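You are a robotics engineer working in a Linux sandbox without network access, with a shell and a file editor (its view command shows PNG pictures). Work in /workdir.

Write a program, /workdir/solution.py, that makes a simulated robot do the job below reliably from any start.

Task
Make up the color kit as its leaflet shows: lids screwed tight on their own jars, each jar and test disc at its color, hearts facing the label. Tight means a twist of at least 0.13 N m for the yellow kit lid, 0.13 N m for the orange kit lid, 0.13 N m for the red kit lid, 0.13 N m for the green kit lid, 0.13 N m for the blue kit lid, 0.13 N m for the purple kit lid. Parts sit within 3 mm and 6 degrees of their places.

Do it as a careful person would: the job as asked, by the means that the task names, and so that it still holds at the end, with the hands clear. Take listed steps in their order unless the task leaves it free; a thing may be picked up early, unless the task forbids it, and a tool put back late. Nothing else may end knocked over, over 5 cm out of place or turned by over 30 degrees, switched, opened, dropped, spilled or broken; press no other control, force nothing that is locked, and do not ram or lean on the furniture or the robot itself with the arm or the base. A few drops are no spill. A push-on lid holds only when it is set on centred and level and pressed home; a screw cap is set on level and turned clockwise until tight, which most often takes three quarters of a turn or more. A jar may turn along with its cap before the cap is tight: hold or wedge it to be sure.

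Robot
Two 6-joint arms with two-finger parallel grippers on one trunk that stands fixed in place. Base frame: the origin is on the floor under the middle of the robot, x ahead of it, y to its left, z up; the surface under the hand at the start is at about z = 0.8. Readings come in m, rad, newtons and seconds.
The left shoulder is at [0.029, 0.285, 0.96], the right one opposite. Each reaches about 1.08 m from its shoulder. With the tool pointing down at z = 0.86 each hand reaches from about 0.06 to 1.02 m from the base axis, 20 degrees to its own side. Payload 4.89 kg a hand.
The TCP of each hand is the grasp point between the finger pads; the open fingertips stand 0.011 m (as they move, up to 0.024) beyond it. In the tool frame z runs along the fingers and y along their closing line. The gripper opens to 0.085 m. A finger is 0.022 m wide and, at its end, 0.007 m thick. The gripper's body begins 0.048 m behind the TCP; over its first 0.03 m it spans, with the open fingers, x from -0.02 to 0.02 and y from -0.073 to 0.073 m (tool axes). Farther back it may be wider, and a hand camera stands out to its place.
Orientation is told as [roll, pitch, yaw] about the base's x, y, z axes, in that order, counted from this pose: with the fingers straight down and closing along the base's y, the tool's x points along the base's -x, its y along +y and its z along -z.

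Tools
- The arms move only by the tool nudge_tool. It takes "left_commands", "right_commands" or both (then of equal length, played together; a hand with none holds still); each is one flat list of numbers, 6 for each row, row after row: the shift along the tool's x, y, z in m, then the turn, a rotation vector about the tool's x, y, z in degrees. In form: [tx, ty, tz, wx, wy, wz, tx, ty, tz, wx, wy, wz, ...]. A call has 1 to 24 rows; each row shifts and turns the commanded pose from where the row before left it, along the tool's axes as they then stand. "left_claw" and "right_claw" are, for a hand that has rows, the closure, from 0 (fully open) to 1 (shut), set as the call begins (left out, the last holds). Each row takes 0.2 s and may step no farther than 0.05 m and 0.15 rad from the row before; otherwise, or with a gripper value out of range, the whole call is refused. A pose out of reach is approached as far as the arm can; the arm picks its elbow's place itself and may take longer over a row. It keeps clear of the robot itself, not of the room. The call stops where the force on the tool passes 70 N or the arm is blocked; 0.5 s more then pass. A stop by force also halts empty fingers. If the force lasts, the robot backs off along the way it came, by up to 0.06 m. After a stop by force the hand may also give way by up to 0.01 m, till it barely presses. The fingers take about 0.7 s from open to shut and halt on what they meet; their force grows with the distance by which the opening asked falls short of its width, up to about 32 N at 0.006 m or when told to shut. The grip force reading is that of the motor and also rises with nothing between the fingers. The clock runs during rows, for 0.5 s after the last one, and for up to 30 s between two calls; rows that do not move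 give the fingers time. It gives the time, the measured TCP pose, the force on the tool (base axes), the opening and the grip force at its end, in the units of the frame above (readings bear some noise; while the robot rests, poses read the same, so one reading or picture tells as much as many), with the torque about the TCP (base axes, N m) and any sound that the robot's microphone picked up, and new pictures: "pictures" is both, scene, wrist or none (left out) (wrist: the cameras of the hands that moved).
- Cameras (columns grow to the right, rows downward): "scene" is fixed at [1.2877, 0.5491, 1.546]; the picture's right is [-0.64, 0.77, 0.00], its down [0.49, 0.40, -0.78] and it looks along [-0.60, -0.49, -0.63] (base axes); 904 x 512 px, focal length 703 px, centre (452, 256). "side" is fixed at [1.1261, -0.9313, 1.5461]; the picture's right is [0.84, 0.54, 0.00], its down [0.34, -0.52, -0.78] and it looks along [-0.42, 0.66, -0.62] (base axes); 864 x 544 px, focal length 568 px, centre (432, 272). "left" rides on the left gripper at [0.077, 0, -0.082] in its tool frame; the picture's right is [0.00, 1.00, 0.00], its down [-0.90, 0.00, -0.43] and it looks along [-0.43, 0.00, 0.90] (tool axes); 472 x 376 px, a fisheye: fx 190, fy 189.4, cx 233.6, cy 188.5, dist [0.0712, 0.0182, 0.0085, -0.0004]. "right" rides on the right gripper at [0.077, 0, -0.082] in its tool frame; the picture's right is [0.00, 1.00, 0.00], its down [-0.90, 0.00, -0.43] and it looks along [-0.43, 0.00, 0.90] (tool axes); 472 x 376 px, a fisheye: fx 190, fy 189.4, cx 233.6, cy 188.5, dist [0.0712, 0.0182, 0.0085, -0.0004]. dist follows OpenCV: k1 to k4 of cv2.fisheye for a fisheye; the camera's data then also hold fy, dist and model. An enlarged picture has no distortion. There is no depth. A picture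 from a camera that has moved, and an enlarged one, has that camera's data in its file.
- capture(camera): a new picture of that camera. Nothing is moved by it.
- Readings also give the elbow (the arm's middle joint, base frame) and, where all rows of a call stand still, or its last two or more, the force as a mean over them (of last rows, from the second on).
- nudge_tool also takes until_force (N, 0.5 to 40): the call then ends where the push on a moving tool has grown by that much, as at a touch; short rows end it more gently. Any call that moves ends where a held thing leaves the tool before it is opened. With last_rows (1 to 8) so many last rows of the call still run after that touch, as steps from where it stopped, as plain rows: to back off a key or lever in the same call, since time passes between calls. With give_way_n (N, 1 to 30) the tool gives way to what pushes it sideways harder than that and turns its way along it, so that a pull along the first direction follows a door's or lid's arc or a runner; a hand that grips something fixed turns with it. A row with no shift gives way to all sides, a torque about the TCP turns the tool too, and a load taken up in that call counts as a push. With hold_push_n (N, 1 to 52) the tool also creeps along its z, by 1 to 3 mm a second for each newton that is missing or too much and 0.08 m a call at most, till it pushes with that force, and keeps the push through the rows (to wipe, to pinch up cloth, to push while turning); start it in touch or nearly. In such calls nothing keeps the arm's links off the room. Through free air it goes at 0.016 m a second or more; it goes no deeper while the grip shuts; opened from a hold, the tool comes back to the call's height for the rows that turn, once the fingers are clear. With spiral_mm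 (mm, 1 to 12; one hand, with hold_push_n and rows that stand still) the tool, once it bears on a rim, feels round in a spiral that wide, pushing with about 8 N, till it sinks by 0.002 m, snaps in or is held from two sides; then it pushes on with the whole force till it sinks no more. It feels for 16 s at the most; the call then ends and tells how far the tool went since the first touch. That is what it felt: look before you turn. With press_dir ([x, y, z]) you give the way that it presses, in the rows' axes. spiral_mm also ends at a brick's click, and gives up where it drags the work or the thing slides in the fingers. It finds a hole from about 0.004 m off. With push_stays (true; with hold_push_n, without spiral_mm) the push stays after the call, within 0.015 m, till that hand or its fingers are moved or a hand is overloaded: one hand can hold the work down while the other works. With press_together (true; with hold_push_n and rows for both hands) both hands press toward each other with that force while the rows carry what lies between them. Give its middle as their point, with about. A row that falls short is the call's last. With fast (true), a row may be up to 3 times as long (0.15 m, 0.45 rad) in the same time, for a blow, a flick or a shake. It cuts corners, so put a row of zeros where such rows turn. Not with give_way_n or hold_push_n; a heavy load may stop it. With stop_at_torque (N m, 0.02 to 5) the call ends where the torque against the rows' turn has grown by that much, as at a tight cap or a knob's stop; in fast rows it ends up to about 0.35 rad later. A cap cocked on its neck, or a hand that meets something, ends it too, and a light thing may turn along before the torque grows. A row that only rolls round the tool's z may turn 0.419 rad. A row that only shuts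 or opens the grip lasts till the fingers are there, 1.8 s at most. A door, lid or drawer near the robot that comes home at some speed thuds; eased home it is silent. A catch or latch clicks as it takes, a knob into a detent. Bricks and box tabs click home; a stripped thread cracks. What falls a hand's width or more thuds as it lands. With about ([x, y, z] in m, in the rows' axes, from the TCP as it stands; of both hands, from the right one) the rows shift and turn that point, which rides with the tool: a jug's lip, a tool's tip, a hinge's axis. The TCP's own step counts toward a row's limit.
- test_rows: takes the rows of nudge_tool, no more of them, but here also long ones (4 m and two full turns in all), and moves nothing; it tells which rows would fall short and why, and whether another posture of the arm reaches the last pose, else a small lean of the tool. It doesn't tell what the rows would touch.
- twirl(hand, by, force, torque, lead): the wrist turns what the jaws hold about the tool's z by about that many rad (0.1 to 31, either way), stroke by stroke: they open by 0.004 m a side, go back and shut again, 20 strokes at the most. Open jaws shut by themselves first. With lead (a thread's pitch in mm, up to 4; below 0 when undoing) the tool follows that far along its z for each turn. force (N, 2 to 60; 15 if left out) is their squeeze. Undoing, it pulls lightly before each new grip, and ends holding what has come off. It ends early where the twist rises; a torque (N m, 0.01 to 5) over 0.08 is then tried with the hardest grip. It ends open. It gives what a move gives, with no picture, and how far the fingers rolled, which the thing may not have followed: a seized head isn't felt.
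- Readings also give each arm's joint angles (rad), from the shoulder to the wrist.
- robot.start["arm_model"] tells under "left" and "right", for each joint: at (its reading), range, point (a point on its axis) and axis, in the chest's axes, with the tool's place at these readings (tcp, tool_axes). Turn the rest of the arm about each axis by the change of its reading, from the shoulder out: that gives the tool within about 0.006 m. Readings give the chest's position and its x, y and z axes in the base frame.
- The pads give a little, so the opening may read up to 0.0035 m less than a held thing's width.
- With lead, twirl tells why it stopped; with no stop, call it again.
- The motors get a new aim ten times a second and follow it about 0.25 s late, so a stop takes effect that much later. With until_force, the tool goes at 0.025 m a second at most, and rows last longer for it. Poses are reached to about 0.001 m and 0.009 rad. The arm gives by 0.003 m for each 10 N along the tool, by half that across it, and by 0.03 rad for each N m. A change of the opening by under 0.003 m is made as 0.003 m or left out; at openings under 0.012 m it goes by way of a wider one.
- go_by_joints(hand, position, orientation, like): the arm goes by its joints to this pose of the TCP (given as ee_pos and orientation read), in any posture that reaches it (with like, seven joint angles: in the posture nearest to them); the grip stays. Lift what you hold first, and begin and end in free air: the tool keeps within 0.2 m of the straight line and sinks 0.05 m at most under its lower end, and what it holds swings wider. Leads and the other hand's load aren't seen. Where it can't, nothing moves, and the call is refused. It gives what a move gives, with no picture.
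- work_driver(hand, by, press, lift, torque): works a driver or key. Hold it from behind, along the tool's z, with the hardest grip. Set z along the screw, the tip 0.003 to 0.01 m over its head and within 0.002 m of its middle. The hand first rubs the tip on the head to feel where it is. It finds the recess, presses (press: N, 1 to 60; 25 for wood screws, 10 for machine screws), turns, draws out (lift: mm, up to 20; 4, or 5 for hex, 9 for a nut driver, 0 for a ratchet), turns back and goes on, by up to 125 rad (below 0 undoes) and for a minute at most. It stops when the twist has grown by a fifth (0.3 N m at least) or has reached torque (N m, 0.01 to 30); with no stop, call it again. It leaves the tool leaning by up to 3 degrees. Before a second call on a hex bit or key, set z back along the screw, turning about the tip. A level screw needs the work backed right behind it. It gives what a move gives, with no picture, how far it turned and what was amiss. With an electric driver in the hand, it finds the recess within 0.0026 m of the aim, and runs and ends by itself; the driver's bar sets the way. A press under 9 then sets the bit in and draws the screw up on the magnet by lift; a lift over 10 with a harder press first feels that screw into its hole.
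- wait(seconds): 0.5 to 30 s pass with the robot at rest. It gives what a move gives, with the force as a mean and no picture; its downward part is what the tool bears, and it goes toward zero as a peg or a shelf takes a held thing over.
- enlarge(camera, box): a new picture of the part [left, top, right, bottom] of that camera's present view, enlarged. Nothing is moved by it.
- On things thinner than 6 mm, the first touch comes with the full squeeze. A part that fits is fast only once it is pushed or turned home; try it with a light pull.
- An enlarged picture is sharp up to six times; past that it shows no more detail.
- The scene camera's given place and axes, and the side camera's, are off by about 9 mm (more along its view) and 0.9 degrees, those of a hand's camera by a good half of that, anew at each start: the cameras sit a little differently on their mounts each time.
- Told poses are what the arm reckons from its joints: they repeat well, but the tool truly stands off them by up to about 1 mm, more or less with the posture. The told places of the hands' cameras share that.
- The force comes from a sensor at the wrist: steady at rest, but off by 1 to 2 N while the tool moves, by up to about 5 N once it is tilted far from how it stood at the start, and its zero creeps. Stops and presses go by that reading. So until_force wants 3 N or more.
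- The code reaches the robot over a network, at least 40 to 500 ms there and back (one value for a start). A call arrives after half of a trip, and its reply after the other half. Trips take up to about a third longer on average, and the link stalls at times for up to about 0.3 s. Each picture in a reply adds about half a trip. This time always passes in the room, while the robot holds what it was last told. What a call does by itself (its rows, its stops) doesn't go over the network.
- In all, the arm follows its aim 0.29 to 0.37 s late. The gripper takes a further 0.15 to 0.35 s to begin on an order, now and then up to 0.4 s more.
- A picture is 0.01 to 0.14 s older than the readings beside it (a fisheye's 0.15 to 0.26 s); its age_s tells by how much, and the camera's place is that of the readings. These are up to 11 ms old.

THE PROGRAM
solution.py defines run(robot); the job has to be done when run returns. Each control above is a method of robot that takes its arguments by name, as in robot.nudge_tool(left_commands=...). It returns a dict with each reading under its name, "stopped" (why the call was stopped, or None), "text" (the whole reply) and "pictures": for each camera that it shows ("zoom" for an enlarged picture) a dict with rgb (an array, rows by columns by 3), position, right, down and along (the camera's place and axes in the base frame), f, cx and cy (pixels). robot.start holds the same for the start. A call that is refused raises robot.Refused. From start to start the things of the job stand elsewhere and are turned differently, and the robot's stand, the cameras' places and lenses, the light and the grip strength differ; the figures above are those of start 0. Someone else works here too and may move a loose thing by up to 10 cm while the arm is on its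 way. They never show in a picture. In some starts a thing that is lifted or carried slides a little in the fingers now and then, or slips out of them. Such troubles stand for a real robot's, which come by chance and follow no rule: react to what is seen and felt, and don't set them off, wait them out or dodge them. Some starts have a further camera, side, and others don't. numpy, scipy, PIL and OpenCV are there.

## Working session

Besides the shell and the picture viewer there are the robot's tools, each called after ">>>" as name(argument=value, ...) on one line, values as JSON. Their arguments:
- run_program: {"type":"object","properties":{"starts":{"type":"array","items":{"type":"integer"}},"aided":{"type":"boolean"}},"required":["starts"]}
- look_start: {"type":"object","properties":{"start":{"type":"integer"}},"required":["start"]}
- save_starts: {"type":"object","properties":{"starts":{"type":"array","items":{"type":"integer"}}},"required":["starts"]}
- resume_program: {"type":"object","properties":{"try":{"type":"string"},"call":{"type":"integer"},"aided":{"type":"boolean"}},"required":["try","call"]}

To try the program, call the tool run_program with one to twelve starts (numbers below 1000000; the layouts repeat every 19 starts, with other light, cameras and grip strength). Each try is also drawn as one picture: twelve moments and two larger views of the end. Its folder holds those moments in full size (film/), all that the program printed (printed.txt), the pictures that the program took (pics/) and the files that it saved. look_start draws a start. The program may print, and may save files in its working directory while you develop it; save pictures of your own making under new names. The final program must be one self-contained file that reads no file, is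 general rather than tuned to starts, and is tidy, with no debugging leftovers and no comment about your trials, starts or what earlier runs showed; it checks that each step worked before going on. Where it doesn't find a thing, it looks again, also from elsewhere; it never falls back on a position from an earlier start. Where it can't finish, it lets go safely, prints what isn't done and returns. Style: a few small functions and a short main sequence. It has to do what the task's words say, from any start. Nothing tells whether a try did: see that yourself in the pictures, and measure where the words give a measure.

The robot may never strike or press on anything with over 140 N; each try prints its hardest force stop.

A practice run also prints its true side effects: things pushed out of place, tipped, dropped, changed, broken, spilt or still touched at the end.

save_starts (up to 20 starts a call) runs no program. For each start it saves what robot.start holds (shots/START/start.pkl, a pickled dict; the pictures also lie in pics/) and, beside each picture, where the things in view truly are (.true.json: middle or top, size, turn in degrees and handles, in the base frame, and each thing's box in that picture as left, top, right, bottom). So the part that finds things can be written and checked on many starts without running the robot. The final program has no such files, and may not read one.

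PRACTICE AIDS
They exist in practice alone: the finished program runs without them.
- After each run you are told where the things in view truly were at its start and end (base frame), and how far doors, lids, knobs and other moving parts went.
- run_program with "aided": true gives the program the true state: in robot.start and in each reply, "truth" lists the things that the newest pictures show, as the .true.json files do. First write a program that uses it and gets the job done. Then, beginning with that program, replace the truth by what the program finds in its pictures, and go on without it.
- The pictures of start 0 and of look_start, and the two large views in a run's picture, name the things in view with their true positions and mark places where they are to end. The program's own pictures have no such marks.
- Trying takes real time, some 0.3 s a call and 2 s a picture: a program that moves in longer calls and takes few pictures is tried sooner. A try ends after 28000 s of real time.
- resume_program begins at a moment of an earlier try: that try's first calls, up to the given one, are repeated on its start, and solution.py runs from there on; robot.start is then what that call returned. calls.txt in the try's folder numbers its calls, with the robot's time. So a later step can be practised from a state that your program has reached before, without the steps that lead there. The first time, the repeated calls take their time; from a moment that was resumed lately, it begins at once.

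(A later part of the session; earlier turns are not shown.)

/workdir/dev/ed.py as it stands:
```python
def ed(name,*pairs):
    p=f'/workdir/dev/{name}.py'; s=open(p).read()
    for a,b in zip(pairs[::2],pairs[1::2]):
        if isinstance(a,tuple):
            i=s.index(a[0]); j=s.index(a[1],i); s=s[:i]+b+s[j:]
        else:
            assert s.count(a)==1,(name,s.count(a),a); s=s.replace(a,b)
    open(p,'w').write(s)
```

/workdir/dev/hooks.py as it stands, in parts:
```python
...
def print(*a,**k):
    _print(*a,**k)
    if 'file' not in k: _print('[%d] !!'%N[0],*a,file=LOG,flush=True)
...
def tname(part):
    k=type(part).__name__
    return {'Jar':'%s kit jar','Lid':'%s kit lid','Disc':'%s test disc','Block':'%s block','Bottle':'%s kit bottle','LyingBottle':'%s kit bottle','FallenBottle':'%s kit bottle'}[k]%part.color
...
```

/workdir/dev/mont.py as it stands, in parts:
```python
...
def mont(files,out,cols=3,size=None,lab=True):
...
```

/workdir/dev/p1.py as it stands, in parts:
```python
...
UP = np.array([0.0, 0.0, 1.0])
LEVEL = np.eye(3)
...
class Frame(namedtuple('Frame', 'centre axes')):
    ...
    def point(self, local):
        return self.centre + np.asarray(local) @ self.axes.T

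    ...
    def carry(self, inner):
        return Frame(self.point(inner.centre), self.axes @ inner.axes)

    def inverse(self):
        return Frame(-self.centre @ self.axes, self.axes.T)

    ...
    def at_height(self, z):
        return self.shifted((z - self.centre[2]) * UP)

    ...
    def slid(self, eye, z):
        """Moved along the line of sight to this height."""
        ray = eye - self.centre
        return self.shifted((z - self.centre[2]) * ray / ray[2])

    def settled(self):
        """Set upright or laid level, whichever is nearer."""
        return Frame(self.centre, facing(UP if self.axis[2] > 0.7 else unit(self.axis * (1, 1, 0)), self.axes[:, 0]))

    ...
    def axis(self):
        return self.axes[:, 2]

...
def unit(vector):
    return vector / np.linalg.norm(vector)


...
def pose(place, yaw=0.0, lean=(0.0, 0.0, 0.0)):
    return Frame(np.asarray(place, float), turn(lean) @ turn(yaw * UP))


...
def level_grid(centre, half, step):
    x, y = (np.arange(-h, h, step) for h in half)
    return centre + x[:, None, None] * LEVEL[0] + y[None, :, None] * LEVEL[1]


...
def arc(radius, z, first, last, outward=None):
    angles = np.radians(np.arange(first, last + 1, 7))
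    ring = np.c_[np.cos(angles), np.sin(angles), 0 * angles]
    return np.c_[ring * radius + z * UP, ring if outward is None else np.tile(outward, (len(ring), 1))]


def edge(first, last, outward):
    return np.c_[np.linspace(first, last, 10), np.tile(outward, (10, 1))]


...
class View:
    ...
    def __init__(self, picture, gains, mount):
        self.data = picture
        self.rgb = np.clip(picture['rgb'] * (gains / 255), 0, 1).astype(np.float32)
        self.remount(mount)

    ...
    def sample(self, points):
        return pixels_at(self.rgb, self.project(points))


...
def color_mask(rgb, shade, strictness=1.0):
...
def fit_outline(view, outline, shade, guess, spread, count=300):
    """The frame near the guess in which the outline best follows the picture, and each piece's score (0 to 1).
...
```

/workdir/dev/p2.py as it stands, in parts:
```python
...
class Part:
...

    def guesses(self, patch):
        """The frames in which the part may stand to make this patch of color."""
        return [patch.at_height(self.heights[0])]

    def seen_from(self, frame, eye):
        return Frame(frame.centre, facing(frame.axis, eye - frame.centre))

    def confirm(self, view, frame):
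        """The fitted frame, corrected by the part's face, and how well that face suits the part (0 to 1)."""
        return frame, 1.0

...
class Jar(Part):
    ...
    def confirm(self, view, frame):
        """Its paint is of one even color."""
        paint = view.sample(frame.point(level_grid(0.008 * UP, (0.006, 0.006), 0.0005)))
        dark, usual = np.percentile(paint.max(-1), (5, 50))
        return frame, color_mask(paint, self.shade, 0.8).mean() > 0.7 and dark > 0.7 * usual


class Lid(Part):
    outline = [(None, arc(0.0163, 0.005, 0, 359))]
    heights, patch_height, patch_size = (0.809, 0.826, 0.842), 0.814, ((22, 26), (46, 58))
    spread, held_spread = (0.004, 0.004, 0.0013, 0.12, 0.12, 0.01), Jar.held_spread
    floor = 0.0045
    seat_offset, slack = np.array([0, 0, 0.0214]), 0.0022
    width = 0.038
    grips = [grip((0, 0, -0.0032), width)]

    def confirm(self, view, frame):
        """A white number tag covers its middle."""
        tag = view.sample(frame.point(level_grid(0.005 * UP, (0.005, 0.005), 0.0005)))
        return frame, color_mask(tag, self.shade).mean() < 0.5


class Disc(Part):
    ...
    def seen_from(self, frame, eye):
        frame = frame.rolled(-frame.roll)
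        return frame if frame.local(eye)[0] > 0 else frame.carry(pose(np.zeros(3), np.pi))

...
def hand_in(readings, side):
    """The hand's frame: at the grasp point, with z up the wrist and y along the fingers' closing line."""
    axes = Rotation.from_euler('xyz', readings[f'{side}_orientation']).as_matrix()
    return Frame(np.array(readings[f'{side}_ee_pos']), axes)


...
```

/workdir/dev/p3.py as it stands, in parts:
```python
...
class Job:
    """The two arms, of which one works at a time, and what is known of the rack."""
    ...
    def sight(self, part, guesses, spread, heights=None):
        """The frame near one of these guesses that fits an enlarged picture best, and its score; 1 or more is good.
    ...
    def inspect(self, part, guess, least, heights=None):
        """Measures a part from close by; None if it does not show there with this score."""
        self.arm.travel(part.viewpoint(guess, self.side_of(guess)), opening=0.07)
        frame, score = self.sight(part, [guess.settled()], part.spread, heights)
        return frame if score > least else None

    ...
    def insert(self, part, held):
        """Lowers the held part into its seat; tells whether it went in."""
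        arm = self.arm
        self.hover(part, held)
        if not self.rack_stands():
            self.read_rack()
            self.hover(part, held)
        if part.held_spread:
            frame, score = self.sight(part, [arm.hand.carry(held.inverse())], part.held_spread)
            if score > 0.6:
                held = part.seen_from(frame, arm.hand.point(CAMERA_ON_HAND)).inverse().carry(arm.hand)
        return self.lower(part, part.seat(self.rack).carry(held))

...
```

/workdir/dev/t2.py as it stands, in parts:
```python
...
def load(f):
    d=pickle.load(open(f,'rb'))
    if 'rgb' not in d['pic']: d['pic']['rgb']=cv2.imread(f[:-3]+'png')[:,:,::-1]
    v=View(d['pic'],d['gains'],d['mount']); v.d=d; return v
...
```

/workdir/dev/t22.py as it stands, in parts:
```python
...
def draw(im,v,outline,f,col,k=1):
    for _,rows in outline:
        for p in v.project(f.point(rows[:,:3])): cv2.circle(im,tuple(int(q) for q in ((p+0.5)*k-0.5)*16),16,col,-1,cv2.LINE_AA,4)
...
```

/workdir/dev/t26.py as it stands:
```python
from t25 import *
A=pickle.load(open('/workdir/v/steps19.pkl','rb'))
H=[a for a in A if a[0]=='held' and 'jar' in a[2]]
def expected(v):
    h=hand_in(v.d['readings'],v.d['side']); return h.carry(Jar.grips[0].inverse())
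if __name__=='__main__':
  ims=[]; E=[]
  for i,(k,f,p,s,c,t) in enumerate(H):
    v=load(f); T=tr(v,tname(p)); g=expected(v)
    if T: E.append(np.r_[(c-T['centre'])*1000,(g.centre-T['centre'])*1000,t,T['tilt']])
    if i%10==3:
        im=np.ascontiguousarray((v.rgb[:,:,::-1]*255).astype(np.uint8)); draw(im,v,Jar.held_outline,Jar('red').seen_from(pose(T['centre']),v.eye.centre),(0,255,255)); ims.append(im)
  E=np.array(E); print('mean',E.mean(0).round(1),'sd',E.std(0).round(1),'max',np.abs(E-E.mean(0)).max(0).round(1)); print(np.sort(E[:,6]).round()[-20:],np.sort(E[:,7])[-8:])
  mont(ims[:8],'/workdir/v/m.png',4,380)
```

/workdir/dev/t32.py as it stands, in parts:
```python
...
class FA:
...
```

View /workdir/v/m.png

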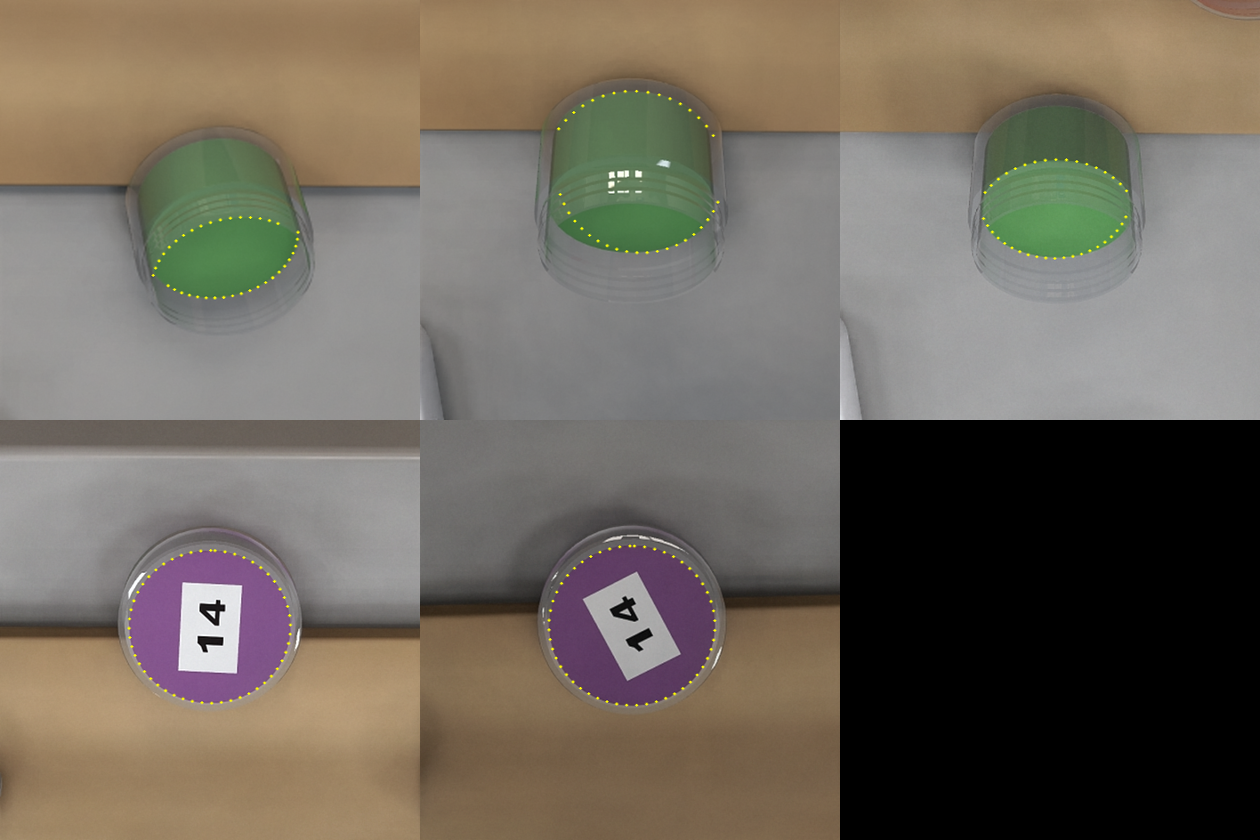

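```bash
cd /workdir/dev; cat > t41.py <<'E'
from t32 import *
B=pickle.load(open('/workdir/v/steps20.pkl','rb'))
base=Jar.outline[0]
VAR={'now':[base],'b12':[base,(None,arc(0.0157,-0.012,-70,70,None))],'b12d':[base,(None,arc(0.0157,-0.012,-49,49,-UP))],'b13':[base,(None,arc(0.0157,-0.0128,-70,70))]}
def one(a):
    kind,f,p,s,c,t=a; v=load(f); part=mk(p); T=tr(v,tname(p)) if '019_' in f else None; job=Job.__new__(Job); job.arm=FA(v)
    if T is not None and T['centre'][2]>0.822: return None
    out=[]
    for n,o in VAR.items():
        Jar.outline=o
        g=pose(c+(0.002,-0.0015,0))
        fr,sc=job.sight(part,[g],part.spread,part.heights[:1])
        out.append(np.r_[(fr.centre-(T['centre'] if T else c))*1000,np.degrees(fr.tilt)-(T['tilt'] if T else 0),sc,np.degrees(fr.axis[0])])
    return f,p,T and T['tilt'],np.array(out)
if __name__=='__main__':
    sel=[a for a in A if 'jar' in a[2] and a[0]=='near']+[a for a in B if 'jar' in a[2] and a[0]=='near' and a[4][0]-pickle.load(open(a[1],'rb'))['rack'][0][0]>0.1]
    print(len(sel))
    with Pool(2) as P: O=[o for o in P.map(one,sel) if o]
    for name,L in ('flat',[o for o in O if o[2] is not None and o[2]<3]),('tilted',[o for o in O if o[2] is not None and o[2]>=3]):
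        E=np.array([o[3] for o in L]); print(name,len(E),sorted(o[2] for o in L)[-8:])
        for i,n in enumerate(VAR): print('   ',n,E[:,i].mean(0).round(2),E[:,i].std(0).round(2),np.abs(E[:,i]).max(0).round(1),E[:,i,4].min().round(2))
    for o in O:
        if o[2] is None and o[3][:,3].max()>3: print(o[0][-18:],o[1],[tuple(x[[2,5,4]].round(1).tolist()) for x in o[3]])
E
time OMP_NUM_THREADS=1 python3 t41.py
```

```text
94
flat 66 [0, 0, 0, 0, 0, 0, 0, 0]
    now [  0.12 -20.3    0.33   1.16   2.24  -0.52] [ 1.72 93.05  0.79  2.13  0.55  0.81] [  7.2 446.8   3.   11.3   2.8   3.3] 0.0
    b12 [  5.02 -20.3   -0.03   6.95   0.68   6.43] [ 6.04 93.01  1.78  5.96  0.82  5.85] [ 12.7 446.9   3.6  14.6   2.1  14.5] 0.0
    b12d [  4.77 -20.36  -0.3    6.28   0.74   5.86] [ 6.37 93.3   2.16  5.7   0.86  5.55] [ 14.  450.6   4.7  14.2   2.3  13.9] 0.0
    b13 [  5.43 -20.29  -0.26   7.27   0.69   6.51] [ 6.37 93.01  1.92  6.31  0.84  6.37] [ 14.1 446.9   4.   15.8   2.2  15.5] 0.0
tilted 11 [12, 13, 14, 14, 15, 18, 19, 19]
    now [-0.04  0.31  0.58 -0.35  2.27  6.81] [1.34 0.54 0.83 1.06 0.4  9.84] [ 3.7  1.2  2.7  2.7  2.9 17.5] 1.53
    b12 [-2.23  0.31  3.17 -0.14  1.4   7.39] [0.75 0.47 0.54 0.79 0.35 9.77] [ 3.5  1.2  4.2  1.8  2.  17.7] 0.78
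    b12d [-2.23  0.31  3.14 -0.14  1.47  7.37] [0.67 0.43 0.83 0.8  0.38 9.77] [ 3.5  1.1  4.5  1.7  2.2 17.7] 0.81
    b13 [-0.84  0.35  1.5  -0.36  1.45  7.06] [0.79 0.46 0.42 0.85 0.37 9.83] [ 2.4  1.2  2.3  2.   2.1 17.5] 0.8
_start19/p0042.pkl purple jar [(-0.4, 17.2, 1.8), (-2.6, 4.7, 0.6), (-6.1, -1.6, 0.7), (0.3, 17.3, 1.2)]
_start19/p0090.pkl green jar [(-0.6, 11.2, 2.3), (1.1, -2.1, 0.7), (-4.9, -1.8, 0.9), (-4.9, 2.0, 0.9)]
_start20/p0113.pkl green jar [(1.9, 3.1, 1.4), (1.9, 18.7, 1.2), (-2.9, 12.9, 1.0), (0.4, 18.6, 1.3)]
_start25/p0141.pkl orange jar [(-1.8, 2.2, 1.5), (-1.8, 17.2, 1.7), (-1.8, 17.2, 1.9), (-2.9, 18.4, 0.0)]
_start29/p0139.pkl orange jar [(-1.6, 2.1, 1.3), (1.6, 18.6, 2.2), (1.6, 18.4, 2.3), (0.2, 18.4, 2.3)]
_start32/p0043.pkl purple jar [(-1.4, 2.2, 1.1), (-1.8, -0.2, 0.6), (-0.2, -0.4, 0.7), (1.7, 4.5, 0.6)]
_start32/p0115.pkl green jar [(-0.4, -0.9, 2.0), (-3.7, 12.7, 0.0), (-4.0, 12.6, 0.0), (-4.4, 14.6, 0.0)]
_start45/p0089.pkl green jar [(8.3, -21.1, 1.0), (8.3, 17.4, 1.5), (8.3, 17.2, 1.6), (7.1, 17.5, 1.5)]
_start45/p0104.pkl green jar [(1.8, 17.5, 2.2), (3.1, 17.6, 1.5), (3.1, 17.6, 1.7), (2.0, 17.5, 1.5)]
_start45/p0151.pkl green jar [(-2.2, -0.9, 2.1), (-3.3, 12.7, 0.0), (-0.5, 0.2, 1.1), (-4.1, 14.5, 0.0)]
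_start48/p0138.pkl orange jar [(-2.8, 2.2, 1.3), (1.4, 18.6, 2.1), (1.4, 17.9, 2.0), (0.2, 18.5, 2.1)]
_start50/p0043.pkl purple jar [(-0.4, -0.9, 2.2), (-2.8, 11.5, 0.0), (-2.8, 11.6, 0.0), (-3.2, 14.1, 0.0)]
_start53/p0144.pkl orange jar [(-2.8, 1.5, 1.6), (1.6, 17.3, 1.6), (1.6, 17.3, 1.8), (-0.1, 17.0, 1.6)]
real	1m3.949s
user	1m58.684s
sys	0m5.709s
```

```bash
cd /workdir/dev; cat > t42.py <<'E'
from t32 import *
sel=[a for a in A if 'jar' in a[2] and a[0]=='near']
ims=[]; n=[0,0]
full=[(None,np.vstack([arc(0.0157,0.0022,0,359)])),(None,arc(0.0157,-0.012,-90,90)),(None,arc(0.0163,0.014,-56,56))]
for kind,f,p,s,c,t in sel[::1]:
    v=load(f); T=tr(v,tname(p))
    if T is None or np.linalg.norm(c-T['centre'])>0.014 or T['centre'][2]>0.822: continue
    k=int(T['tilt']>3); n[k]+=1
    if k==0 and n[0]%11!=1 or k==1 and n[1]>6: continue
    job=Job.__new__(Job); job.arm=FA(v); part=mk(p)
    fr,sc=job.sight(part,[pose(c)],part.spread,[T['centre'][2]])
    im=np.ascontiguousarray((v.rgb[:,:,::-1]*255).astype(np.uint8))
    g=part.seen_from(pose(T['centre'],0,fr.lean*k),v.eye.centre)
    draw(im,v,full,g,(0,255,255)); h,w=im.shape[:2]; ims.append(im[h//6:-h//6,w//6:-w//6]); print(f[-18:],p,T['centre'],T['tilt'],np.degrees(fr.tilt).round())
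mont(ims[:12],'/workdir/v/m.png',4,380)
E
python3 t42.py
```

```text
_start21/p0042.pkl purple jar [0.646, 0.307, 0.82] 0 1.0
_start22/p0116.pkl red jar [0.589, 0.362, 0.817] 11 11.0
_start24/p0042.pkl purple jar [0.616, 0.297, 0.82] 0 1.0
_start24/p0117.pkl green jar [0.613, 0.393, 0.818] 14 17.0
_start26/p0096.pkl green jar [0.738, 0.27, 0.819] 19 18.0
_start26/p0120.pkl red jar [0.665, 0.343, 0.818] 13 12.0
_start27/p0071.pkl blue jar [0.684, 0.183, 0.82] 0 1.0
_start28/p0092.pkl green jar [0.611, 0.343, 0.818] 12 12.0
_start30/p0042.pkl purple jar [0.733, 0.26, 0.819] 19 18.0
_start30/p0092.pkl green jar [0.709, 0.327, 0.82] 0 1.0
_start34/p0117.pkl red jar [0.627, 0.275, 0.82] 0 0.0
_start36/p0144.pkl orange jar [0.626, 0.191, 0.82] 0 0.0
```

View /workdir/v/m.png

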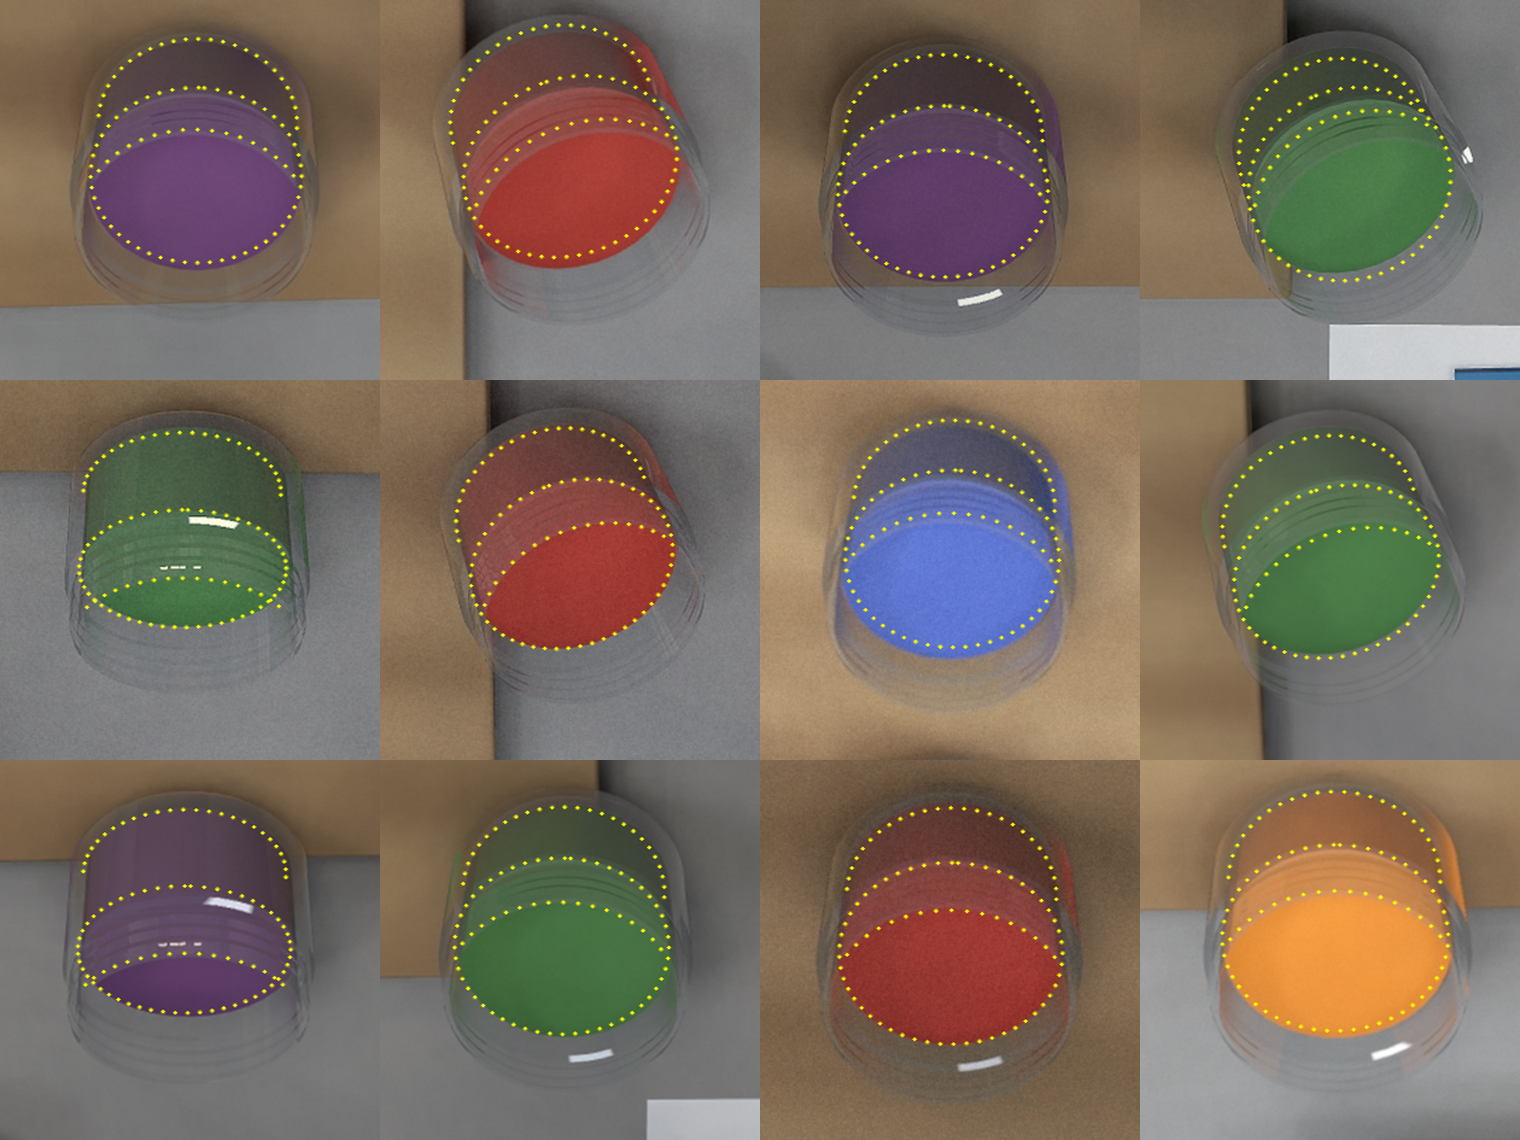

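```bash
cd /workdir/dev; cat > t43.py <<'E'
from t32 import *
import json
B=pickle.load(open('/workdir/v/steps20.pkl','rb'))
def layout(i):
    T={}
    for f in glob.glob(f'/workdir/shots/{i%19}/pics/*.true.json'):
        d=json.load(open(f)); d=d if isinstance(d,list) else d.get('things',d)
        for t in d: T[t['name']]=t
    return T
base=Jar.outline[0]; third=(None,arc(0.0157,0.0022,-49,49))
VAR={'now':([base],0),'tilt':([base],1),'third':([base,third],0),'both':([base,third],1)}
def one(a):
    kind,f,p,s,c,t=a; v=load(f); part=mk(p); job=Job.__new__(Job); job.arm=FA(v)
    T=tr(v,tname(p)) if '019_' in f else layout(int(f.split('start')[1].split('/')[0])).get(tname(p))
    if T is None or T['centre'][2]>0.822 or np.linalg.norm(c-T['centre'])>0.014: return None
    out=[]
    for n,(o,k) in VAR.items():
        Jar.outline=o
        g=pose(np.array(T['centre'])+(0.002,-0.0015,0)); away=np.cross(UP,unit((g.centre-v.eye.centre)*(1,1,0)))
        fr,sc=job.sight(part,[g]+[pose(g.centre+0.0*UP,0,0.3*away)]*k,part.spread,part.heights[:1])
        out.append(np.r_[(fr.centre-T['centre'])*1000,np.degrees(fr.tilt)-T['tilt'],sc])
    return f,p,T['tilt'],np.array(out)
if __name__=='__main__':
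    sel=[a for a in A+B if 'jar' in a[2] and a[0]=='near']
    print(len(sel))
    with Pool(2) as P: O=[o for o in P.map(one,sel) if o]
    for name,L in ('flat',[o for o in O if o[2]<3]),('tilted',[o for o in O if o[2]>=3]):
        E=np.array([o[3] for o in L]); print(name,len(E))
        for i,n in enumerate(VAR): print('   ',n,E[:,i].mean(0).round(2),E[:,i].std(0).round(2),np.abs(E[:,i]).max(0).round(1),E[:,i,4].min().round(2))
    for o in O:
        if np.abs(o[3][:,3]).max()>5 or np.abs(o[3][:,:3]).max()>4: print(o[0][-18:],o[1],o[2],[tuple(x[[0,2,3,4]].round(1).tolist()) for x in o[3]])
E
time OMP_NUM_THREADS=1 python3 t43.py
```

```text
156
flat 121
    now [0.41 0.07 0.5  0.71 2.32] [0.75 0.6  0.57 0.15 0.32] [3.5 1.4 2.  1.  2.9] 0.0
    tilt [0.41 0.07 0.5  0.71 2.32] [0.75 0.6  0.57 0.15 0.32] [3.5 1.4 2.  1.  2.9] 0.0
    third [-0.58  0.07  1.64  0.42  2.2 ] [0.74 0.59 0.36 0.13 0.33] [3.4 1.4 2.  0.9 2.7] 0.0
    both [-0.52  0.07  1.6   0.54  2.2 ] [0.96 0.6  0.54 1.33 0.33] [ 6.2  1.4  2.9 15.   2.7] 0.0
tilted 26
    now [-0.76  0.28  0.52 -4.36  2.07] [2.45 0.88 1.39 6.94 0.43] [ 9.2  3.   4.1 18.2  2.9] 1.09
    tilt [-0.37  0.46  0.77 -2.06  2.18] [2.34 0.74 1.04 4.57 0.32] [ 9.2  3.   3.2 18.2  2.9] 1.51
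    third [-1.87  0.2   0.49 -3.46  1.76] [4.33 0.92 1.63 7.23 0.5 ] [10.7  3.   4.1 18.9  2.7] 0.75
    both [ 0.19  0.21 -0.13 -1.82  1.88] [3.58 0.91 2.21 4.85 0.38] [10.4  3.   4.7 18.5  2.7] 1.26
_start30/p0042.pkl purple jar 19 [(0.5, 0.4, -1.3, 1.9), (0.1, 0.9, -1.3, 1.9), (2.6, -1.6, 1.3, 1.2), (4.2, -3.7, 0.4, 1.4)]
_start34/p0142.pkl orange jar 18 [(0.1, 0.6, -0.6, 2.0), (0.1, 0.6, -0.6, 2.0), (-10.7, 2.4, -16.4, 1.4), (3.3, -2.9, 0.7, 1.5)]
_start20/p0113.pkl green jar 20 [(-2.6, -0.5, -17.7, 1.2), (0.9, -0.1, -1.3, 2.0), (1.4, -0.8, -1.3, 1.9), (1.5, -0.8, -1.3, 1.9)]
_start25/p0141.pkl orange jar 20 [(-6.1, 2.6, -17.3, 1.5), (-6.1, 2.6, -17.3, 1.5), (-10.0, -0.2, -18.4, 1.3), (-10.0, -0.2, -18.4, 1.3)]
_start29/p0139.pkl orange jar 20 [(0.6, 0.6, -1.3, 2.1), (1.0, 0.1, -1.5, 2.1), (-9.9, 2.5, -18.9, 1.5), (4.9, -4.4, -0.6, 1.6)]
_start32/p0043.pkl purple jar 20 [(0.7, -4.1, -17.6, 1.1), (0.2, 0.9, -1.3, 1.7), (1.5, -0.6, -1.3, 2.0), (1.7, -0.8, -1.5, 2.0)]
_start45/p0151.pkl green jar 19 [(-9.2, 1.2, -18.2, 2.2), (-9.2, 1.2, -18.2, 2.2), (-10.4, 2.7, -18.5, 1.6), (-10.4, 2.7, -18.5, 1.6)]
_start45/p0198.pkl orange jar 0 [(0.1, 1.2, 0.5, 2.6), (0.1, 1.2, 0.5, 2.6), (-0.5, 1.7, 0.5, 1.8), (6.2, -2.9, 15.0, 2.0)]
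_start48/p0138.pkl orange jar 20 [(-0.4, 0.9, -1.3, 2.1), (0.0, 0.4, -1.4, 2.1), (-8.7, -0.7, -18.6, 1.4), (4.3, -4.7, -0.8, 1.8)]
_start50/p0092.pkl green jar 15 [(-4.7, 3.7, -13.9, 1.9), (-1.2, 3.2, 0.0, 2.3), (0.7, 0.7, -0.5, 2.7), (-0.3, 2.0, 0.0, 2.7)]
_start53/p0144.pkl orange jar 18 [(-1.1, -1.8, -16.4, 1.6), (1.2, -0.4, -0.9, 2.0), (4.4, -4.1, -0.1, 1.8), (2.8, -1.9, 0.7, 1.9)]
real	2m6.806s
user	3m54.208s
sys	0m11.370s
```

```bash
cd /workdir/dev; cat > t44.py <<'E'
from t43 import *
ims=[]
for key in '25/p0141','45/p0151','29/p0139','45/p0089':
    kind,f,p,s,c,t=[a for a in B if key in a[1]][0]; v=load(f); part=mk(p); T=layout(int(key[:2]))[tname(p)]; print(key,T['centre'],c)
    for lean in 0,0.3:
      for fr_ in 1,0.1:
        g=part.seen_from(pose(np.array(T['centre'])+(0.002,-0.0015,0),0,(0,lean,0)).slid(v.eye.centre,0.818),v.eye.centre)
        fr,sc=fit_outline(v,part.outline,part.shade,g,np.multiply(part.spread,(1,1,1,fr_,fr_,1)))
        print('   ',lean,fr_,((fr.centre-T['centre'])*1000).round(1),np.degrees(fr.axis[0]).round(),np.round(sc[0]/0.22,2),part.confirm(v,fr)[1])
        if fr_==0.1:
            im=np.ascontiguousarray((v.rgb[:,:,::-1]*255).astype(np.uint8)); draw(im,v,part.outline,fr,(0,255,255)); h,w=im.shape[:2]; ims.append(im[h//8:-h//8,w//8:-w//8])
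mont(ims,'/workdir/v/m.png',4,340)
E
python3 t44.py
```

```text
25/p0141 [0.637, 0.13, 0.819] [0.6293 0.1306 0.8235]
    0 1 [-6.3 -0.9  2.7] 3.0 1.49 True
    0 0.1 [-6.1  0.6  2.6] 2.0 1.51 True
    0.3 1 [-6.3 -0.9  2.7] 3.0 1.47 True
    0.3 0.1 [-0.2 -0.2  0.2] 18.0 1.56 False
45/p0151 [0.738, 0.27, 0.819] [0.7273 0.273  0.8222]
    0 1 [-8.9  3.   0.8] -1.0 2.15 True
    0 0.1 [-9.2  3.   1.2] -1.0 2.15 True
    0.3 1 [-8.5  3.   0.3] -1.0 2.13 True
    0.3 0.1 [-1.3  3.5 -4.5] 15.0 1.27 True
29/p0139 [0.679, 0.237, 0.819] [0.6792 0.2363 0.8201]
    0 1 [ 0.6 -0.7  0.6] 18.0 2.1 True
    0 0.1 [-3.4 -0.1  1.2] 2.0 1.57 True
    0.3 1 [ 0.7 -0.7  0.4] 18.0 2.11 True
    0.3 0.1 [ 0.8 -0.7  0.3] 18.0 2.11 True
45/p0089 [0.738, 0.27, 0.819] [0.7361 0.269  0.8134]
    0 1 [ 1.7  0.2 -0.5] 17.0 2.29 True
    0 0.1 [ 0.9 -1.  -3.4] 2.0 0.64 True
    0.3 1 [ 1.9  0.2 -0.7] 17.0 2.26 True
    0.3 0.1 [ 2.1  0.2 -0.9] 17.0 2.26 True
```

View /workdir/v/m.png

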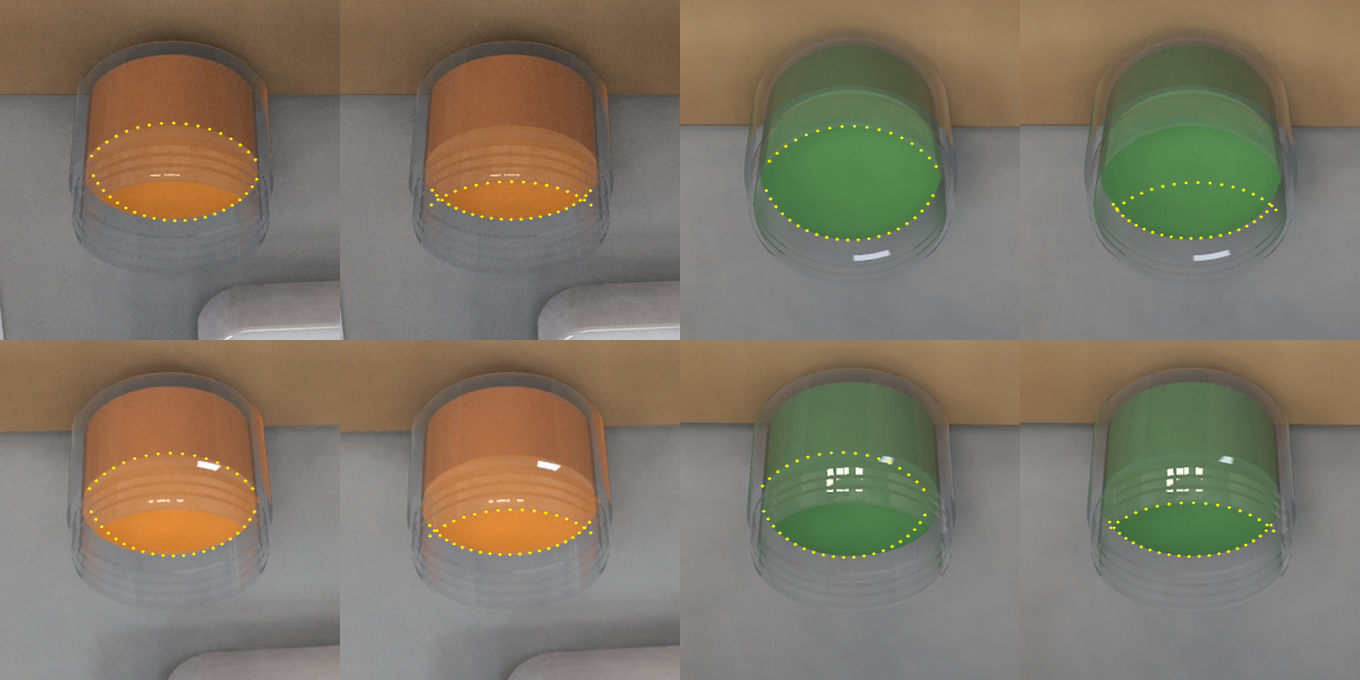

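```bash
cd /workdir/dev; cat > t45.py <<'E'
from t43 import *
Jar.outline=[base]
def uneven(v,fr,part):
    pts=np.linspace((-0.008,0,0.005),(0.008,0,0.011),25)[:,None]+np.linspace((0,-0.006,0),(0,0.006,0),25)
    paint=cv2.blur(v.sample(fr.point(pts)),(3,3)); m=np.median(paint,(0,1))
    return np.percentile(np.linalg.norm(paint-m,axis=-1),90)/np.linalg.norm(m),color_mask(paint,part.shade,0.8).mean()
def one(a):
    kind,f,p,s,c,t=a; v=load(f); part=mk(p)
    T=tr(v,tname(p)) if '019_' in f else layout(int(f.split('start')[1].split('/')[0])).get(tname(p))
    true=T is not None and np.linalg.norm(c-T['centre'])<0.014
    if '020_' in f and not true: return []
    out=[]
    for lean in (0,0.3) if kind in('near','far') else (0,):
        g=part.seen_from(pose(c,0,(0,lean,0)).slid(v.eye.centre,0.818 if kind in('near','far') else c[2]),v.eye.centre)
        fr,sc=fit_outline(v,part.outline,part.shade,g,np.multiply(part.spread,(1,1,1,0.1,0.1,1)))
        right=true and abs(np.degrees(fr.axis[0])-(T['tilt'] if T['centre'][0]-v.d['rack'][0][0]>0.1 else 0))<7
        out.append((kind,'right' if right else 'wronglean' if true else 'false',sc[0]/0.22,*uneven(v,fr,part),true and T['tilt'],f[-18:],p))
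    return out
if __name__=='__main__':
    sel=[a for a in A if 'jar' in a[2]]+[a for a in B if 'jar' in a[2] and a[0] in('near','far')]
    print(len(sel))
    with Pool(2) as P: O=sum(P.map(one,sel),[])
    pickle.dump(O,open('/workdir/v/o45.pkl','wb'))
    for k in sorted({o[:2] for o in O}):
        L=[o for o in O if o[:2]==k and o[2]>0.6 and o[4]>0.7]
        if L: print(k,len(L),np.percentile([o[3] for o in L],(0,10,50,90,97,100)).round(3))
    print([ (o[0],round(o[2],1),round(o[3],3)) for o in O if o[1]=='wronglean' and o[5]>14 and o[2]>1])
    print([ (o[0],round(o[2],1),round(o[3],3)) for o in O if o[1]=='right' and o[5]>14 and o[2]>1])
E
time OMP_NUM_THREADS=1 python3 t45.py | sed 's/np.float64//g; s/np.float32//g'
```

```text
545
('far', 'false') 6 [0.014 0.015 0.187 0.374 0.378 0.38 ]
('far', 'right') 148 [0.007 0.012 0.019 0.03  0.034 0.042]
('far', 'wronglean') 147 [0.007 0.012 0.017 0.033 0.058 0.128]
('held', 'right') 73 [0.064 0.076 0.108 0.152 0.179 0.266]
('near', 'false') 6 [0.024 0.027 0.208 0.391 0.394 0.395]
('near', 'right') 147 [0.011 0.017 0.027 0.04  0.05  0.059]
('near', 'wronglean') 144 [0.011 0.015 0.024 0.057 0.12  0.156]
('seat', 'right') 74 [0.009 0.013 0.018 0.027 0.03  0.046]
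[('far', (1.0), (0.052)), ('near', (1.0), (0.139)), ('far', (1.5), (0.058)), ('near', (1.2), (0.112)), ('far', (1.1), (0.035)), ('far', (1.3), (0.079)), ('near', (1.5), (0.081)), ('far', (1.4), (0.077)), ('near', (1.5), (0.118)), ('far', (1.5), (0.042)), ('near', (1.6), (0.096)), ('far', (1.6), (0.068)), ('near', (1.1), (0.061)), ('far', (2.4), (0.022)), ('near', (2.1), (0.04)), ('far', (1.6), (0.034)), ('near', (1.3), (0.085)), ('far', (1.7), (0.028)), ('near', (1.9), (0.078)), ('far', (1.7), (0.04)), ('near', (1.7), (0.12))]
[('far', (2.2), (0.04)), ('near', (1.9), (0.051)), ('far', (2.3), (0.033)), ('near', (1.9), (0.049)), ('far', (2.5), (0.031)), ('near', (2.2), (0.05)), ('far', (2.7), (0.028)), ('near', (2.0), (0.038)), ('far', (2.0), (0.031)), ('near', (1.7), (0.034)), ('far', (2.4), (0.037)), ('near', (2.0), (0.039)), ('far', (2.7), (0.032)), ('near', (1.6), (0.034)), ('far', (2.9), (0.027)), ('near', (2.1), (0.035)), ('far', (2.0), (0.029)), ('near', (1.7), (0.035)), ('far', (2.5), (0.035)), ('near', (2.2), (0.038)), ('far', (2.5), (0.032)), ('near', (2.2), (0.037)), ('far', (1.0), (0.021)), ('near', (1.3), (0.033)), ('far', (2.8), (0.031)), ('near', (2.1), (0.032)), ('far', (2.4), (0.032)), ('near', (2.4), (0.041)), ('far', (2.7), (0.031)), ('near', (2.0), (0.038))]
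real	0m50.905s
user	1m33.543s
sys	0m3.990s
```

```bash
cd /workdir/dev; python3 - <<'E'
from ed import ed
ed('p2',
('''    def confirm(self, view, frame):
        """Its paint''','''

class Lid'''),
'''    def variants(self, frame):
        """It may also hang over the board's far edge."""
        return [pose(frame.centre), pose(frame.centre, lean=(0, 0.3, 0))]

    def confirm(self, view, frame):
        """The paint that shows through its mouth is of one even color."""
        mouth = np.linspace((-0.008, 0, 0.005), (0.008, 0, 0.011), 25)[:, None] + np.linspace(-0.006, 0.006, 25)[:, None] * LEVEL[1]
        paint = cv2.blur(view.sample(frame.point(mouth)), (3, 3))
        usual = np.median(paint, (0, 1))
        uneven = np.percentile(np.linalg.norm(paint - usual, axis=-1), 90) / (np.linalg.norm(usual) + 1e-3)
        return frame, (color_mask(paint, self.shade, 0.8).mean() > 0.7 and uneven < 0.3) * (1 - 2 * uneven)
''',
'''        mouth = np.linspace((-0.008, 0, 0.005), (0.008, 0, 0.011), 25)[:, None] + np.linspace(-0.006, 0.006, 25)[:, None] * LEVEL[1]
''','''        mouth = np.linspace(*[edge((x, -0.006, z), (x, 0.006, z), UP)[:, :3] for x, z in ((-0.008, 0.005), (0.008, 0.011))])
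''',
'''        mouth = np.linspace(*[edge((x, -0.006, z), (x, 0.006, z), UP)[:, :3] for x, z in ((-0.008, 0.005), (0.008, 0.011))])
''','''        mouth = level_grid(0.008 * UP, (0.0085, 0.006), 0.0005)
        mouth[..., 2] += 0.375 * mouth[..., 0]
''',
'''    def guesses(self, patch):
        """The frames in which the part may stand to make this patch of color."""
        return [patch.at_height(self.heights[0])]
''','''    def variants(self, frame):
        """The ways in which the part may rest near this frame."""
        return [frame.settled()]

    def guesses(self, patch):
        """The frames in which the part may stand to make this patch of color."""
        return self.variants(patch.at_height(self.heights[0]))
''')
ed('p3','self.sight(part, [guess.settled()], part.spread, heights)','self.sight(part, part.variants(guess), part.spread, heights)','if score > 0.6:','if score > 0.5:')
E
cat > t46.py <<'E'
from t43 import *
def one(a):
    kind,f,p,s,c,t=a; v=load(f); part=mk(p); job=Job.__new__(Job); job.arm=FA(v)
    T=tr(v,tname(p)) if '019_' in f else layout(int(f.split('start')[1].split('/')[0])).get(tname(p))
    true=T is not None and np.linalg.norm(c-T['centre'])<0.014
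    if '020_' in f and not true: return []
    if kind=='held': fr,sc=job.sight(part,[hand_in(v.d['readings'],v.d['side']).carry(part.grips[0].inverse())],part.held_spread)
    else:
        g=pose(c+(0.002,-0.0015,0)); g=g.at_height(0.828) if kind=='seat' else g
        fr,sc=job.sight(part,part.variants(g),part.spread,None if kind=='seat' else part.heights if true and T['centre'][2]>0.822 else part.heights[:1])
    return [(kind,bool(true),sc,np.r_[(fr.centre-T['centre'])*1000,np.degrees(fr.tilt)-T['tilt']] if true else np.zeros(4),f[-18:],p)]
if __name__=='__main__':
    sel=[a for a in A if 'jar' in a[2]]+[a for a in B if 'jar' in a[2] and a[0] in('near','far')]
    with Pool(2) as P: O=sum(P.map(one,sel),[])
    for k in sorted({o[:2] for o in O}):
        L=[o for o in O if o[:2]==k]; s=np.sort([o[2] for o in L]); e=np.array([o[3] for o in L])
        print(k,len(L),(s[:7] if k[1] else s[-9:]).round(2),e.mean(0).round(1),e.std(0).round(1))
    for o in O:
        if o[1] and (np.abs(o[3][:3]).max()>4 or abs(o[3][3])>5 or o[2]<0.6) or not o[1] and o[2]>0.6: print(o[0],o[1],round(o[2],1),o[3].round(1),o[4:])
E
time OMP_NUM_THREADS=1 python3 t46.py
```

```text
('far', False) 42 [0.   0.   0.   0.   0.   0.   0.94 1.18 1.19] [0. 0. 0. 0.] [0. 0. 0. 0.]
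('far', True) 148 [1.84 1.86 1.87 1.9  2.02 2.03 2.03] [ 0.5  0.2 -0.6  0.3] [1.1 0.7 1.2 1.7]
('held', True) 75 [0.65 0.7  0.72 0.81 0.87 0.88 0.92] [ 0.4 -0.1  0.7  0.6] [1.4 0.6 0.8 3.3]
('near', False) 3 [1.35 1.42 1.48] [0. 0. 0. 0.] [0. 0. 0. 0.]
('near', True) 148 [0.   1.45 1.57 1.58 1.62 1.62 1.63] [0.3 0.1 0.5 0.3] [1.1 0.6 0.7 1.7]
('seat', False) 5 [-0.    0.   -0.    0.43  0.46] [0. 0. 0. 0.] [0. 0. 0. 0.]
('seat', True) 74 [1.85 1.89 2.   2.02 2.03 2.05 2.12] [-0.2  0.   1.2  0.5] [1.  0.5 1.  0.3]
held True 1.1 [ 4.8 -0.9 -1.6 12.6] ('_start24/p0093.pkl', 'blue jar')
held True 1.2 [ 3.1 -0.2 -0.8  6.4] ('_start24/p0100.pkl', 'blue jar')
far True 2.6 [ 0.3  0.4 -4.6  0.6] ('_start24/p0188.pkl', 'yellow jar')
held True 1.2 [ 3.7 -1.4 -0.6 13.2] ('_start24/p0199.pkl', 'yellow jar')
held True 1.1 [ 5.6 -0.8 -1.8 13.2] ('_start27/p0105.pkl', 'green jar')
far True 3.0 [-0.   0.  -4.8  0.3] ('_start28/p0162.pkl', 'yellow jar')
far True 3.2 [ 0.7  0.5 -4.7  0.6] ('_start30/p0162.pkl', 'yellow jar')
far False 1.2 [0. 0. 0. 0.] ('_start31/p0148.pkl', 'orange jar')
near False 1.4 [0. 0. 0. 0.] ('_start31/p0155.pkl', 'orange jar')
far False 0.9 [0. 0. 0. 0.] ('_start31/p0170.pkl', 'orange jar')
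near False 1.3 [0. 0. 0. 0.] ('_start31/p0177.pkl', 'orange jar')
far False 1.2 [0. 0. 0. 0.] ('_start31/p0190.pkl', 'orange jar')
near False 1.5 [0. 0. 0. 0.] ('_start31/p0197.pkl', 'orange jar')
held True 1.4 [ 5.2  0.3 -1.4 11.6] ('_start36/p0102.pkl', 'green jar')
held True 1.2 [ 4.7  0.8 -1.5 12.3] ('_start36/p0176.pkl', 'yellow jar')
near True 0.0 [ 1.6 -1.4 -2.   0.9] ('_start29/p0163.pkl', 'yellow jar')
far True 2.3 [ -9.2   2.9   0.5 -18.2] ('_start45/p0148.pkl', 'green jar')
near True 1.9 [ -9.1   3.    1.  -18.1] ('_start45/p0151.pkl', 'green jar')
far True 2.8 [ 0.3  0.1 -4.2  0.8] ('_start48/p0158.pkl', 'yellow jar')
far True 2.9 [ 1.3  0.8 -4.7  0.5] ('_start50/p0180.pkl', 'yellow jar')
real	1m44.757s
user	3m18.769s
sys	0m8.247s
```

```bash
cd /workdir/dev; cat > t47.py <<'E'
from t43 import *
ims=[]
for key in '019_start31/p0148','019_start31/p0155','020_start29/p0163','019_start24/p0093','019_start27/p0105','019_start36/p0176':
    kind,f,p,s,c,t=[a for a in A+B if key in a[1]][0]; v=load(f); part=mk(p); job=Job.__new__(Job); job.arm=FA(v)
    if kind=='held': fr,sc=job.sight(part,[hand_in(v.d['readings'],v.d['side']).carry(part.grips[0].inverse())],part.held_spread)
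    else: fr,sc=job.sight(part,part.variants(pose(c)),part.spread,part.heights[:1])
    mouth = level_grid(0.008 * UP, (0.0085, 0.006), 0.0005); mouth[..., 2] += 0.375 * mouth[..., 0]
    paint=cv2.blur(v.sample(fr.point(mouth)),(3,3)); m=np.median(paint,(0,1))
    print(key,kind,p,s,sc,fr.centre.round(3),np.degrees(fr.tilt).round(),cv2.cvtColor(m[None,None],cv2.COLOR_RGB2HSV).round(2),np.percentile(np.linalg.norm(paint-m,axis=-1),90)/np.linalg.norm(m))
    im=np.ascontiguousarray((v.rgb[:,:,::-1]*255).astype(np.uint8)); draw(im,v,part.outline,fr,(255,255,0)); ims.append(im)
mont(ims,'/workdir/v/m.png',3,400)
E
python3 t47.py
```

```text
019_start31/p0148 far orange jar 1.1 1.0864328 [ 0.757 -0.186  0.819] 16.0 [[[29.31  0.87  0.75]]] 0.016613916
019_start31/p0155 near orange jar 1.2 1.4171876 [ 0.758 -0.183  0.819] 19.0 [[[29.47  0.9   0.63]]] 0.032584544
020_start29/p0163 near yellow jar 0.0 0.0 [0.567 0.309 0.818] 1.0 [[[33.64  0.37  0.61]]] 0.061484013
019_start24/p0093 held blue jar 1.3 1.1205481 [0.524 0.03  0.875] 14.0 [[[227.9    0.56   0.5 ]]] 0.03627732
019_start27/p0105 held green jar 1.1 1.0541279 [0.669 0.085 0.875] 14.0 [[[118.37   0.39   0.43]]] 0.047480084
019_start36/p0176 held yellow jar 1.7 1.2292862 [0.589 0.084 0.876] 13.0 [[[47.22  0.67  0.73]]] 0.06721885
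```

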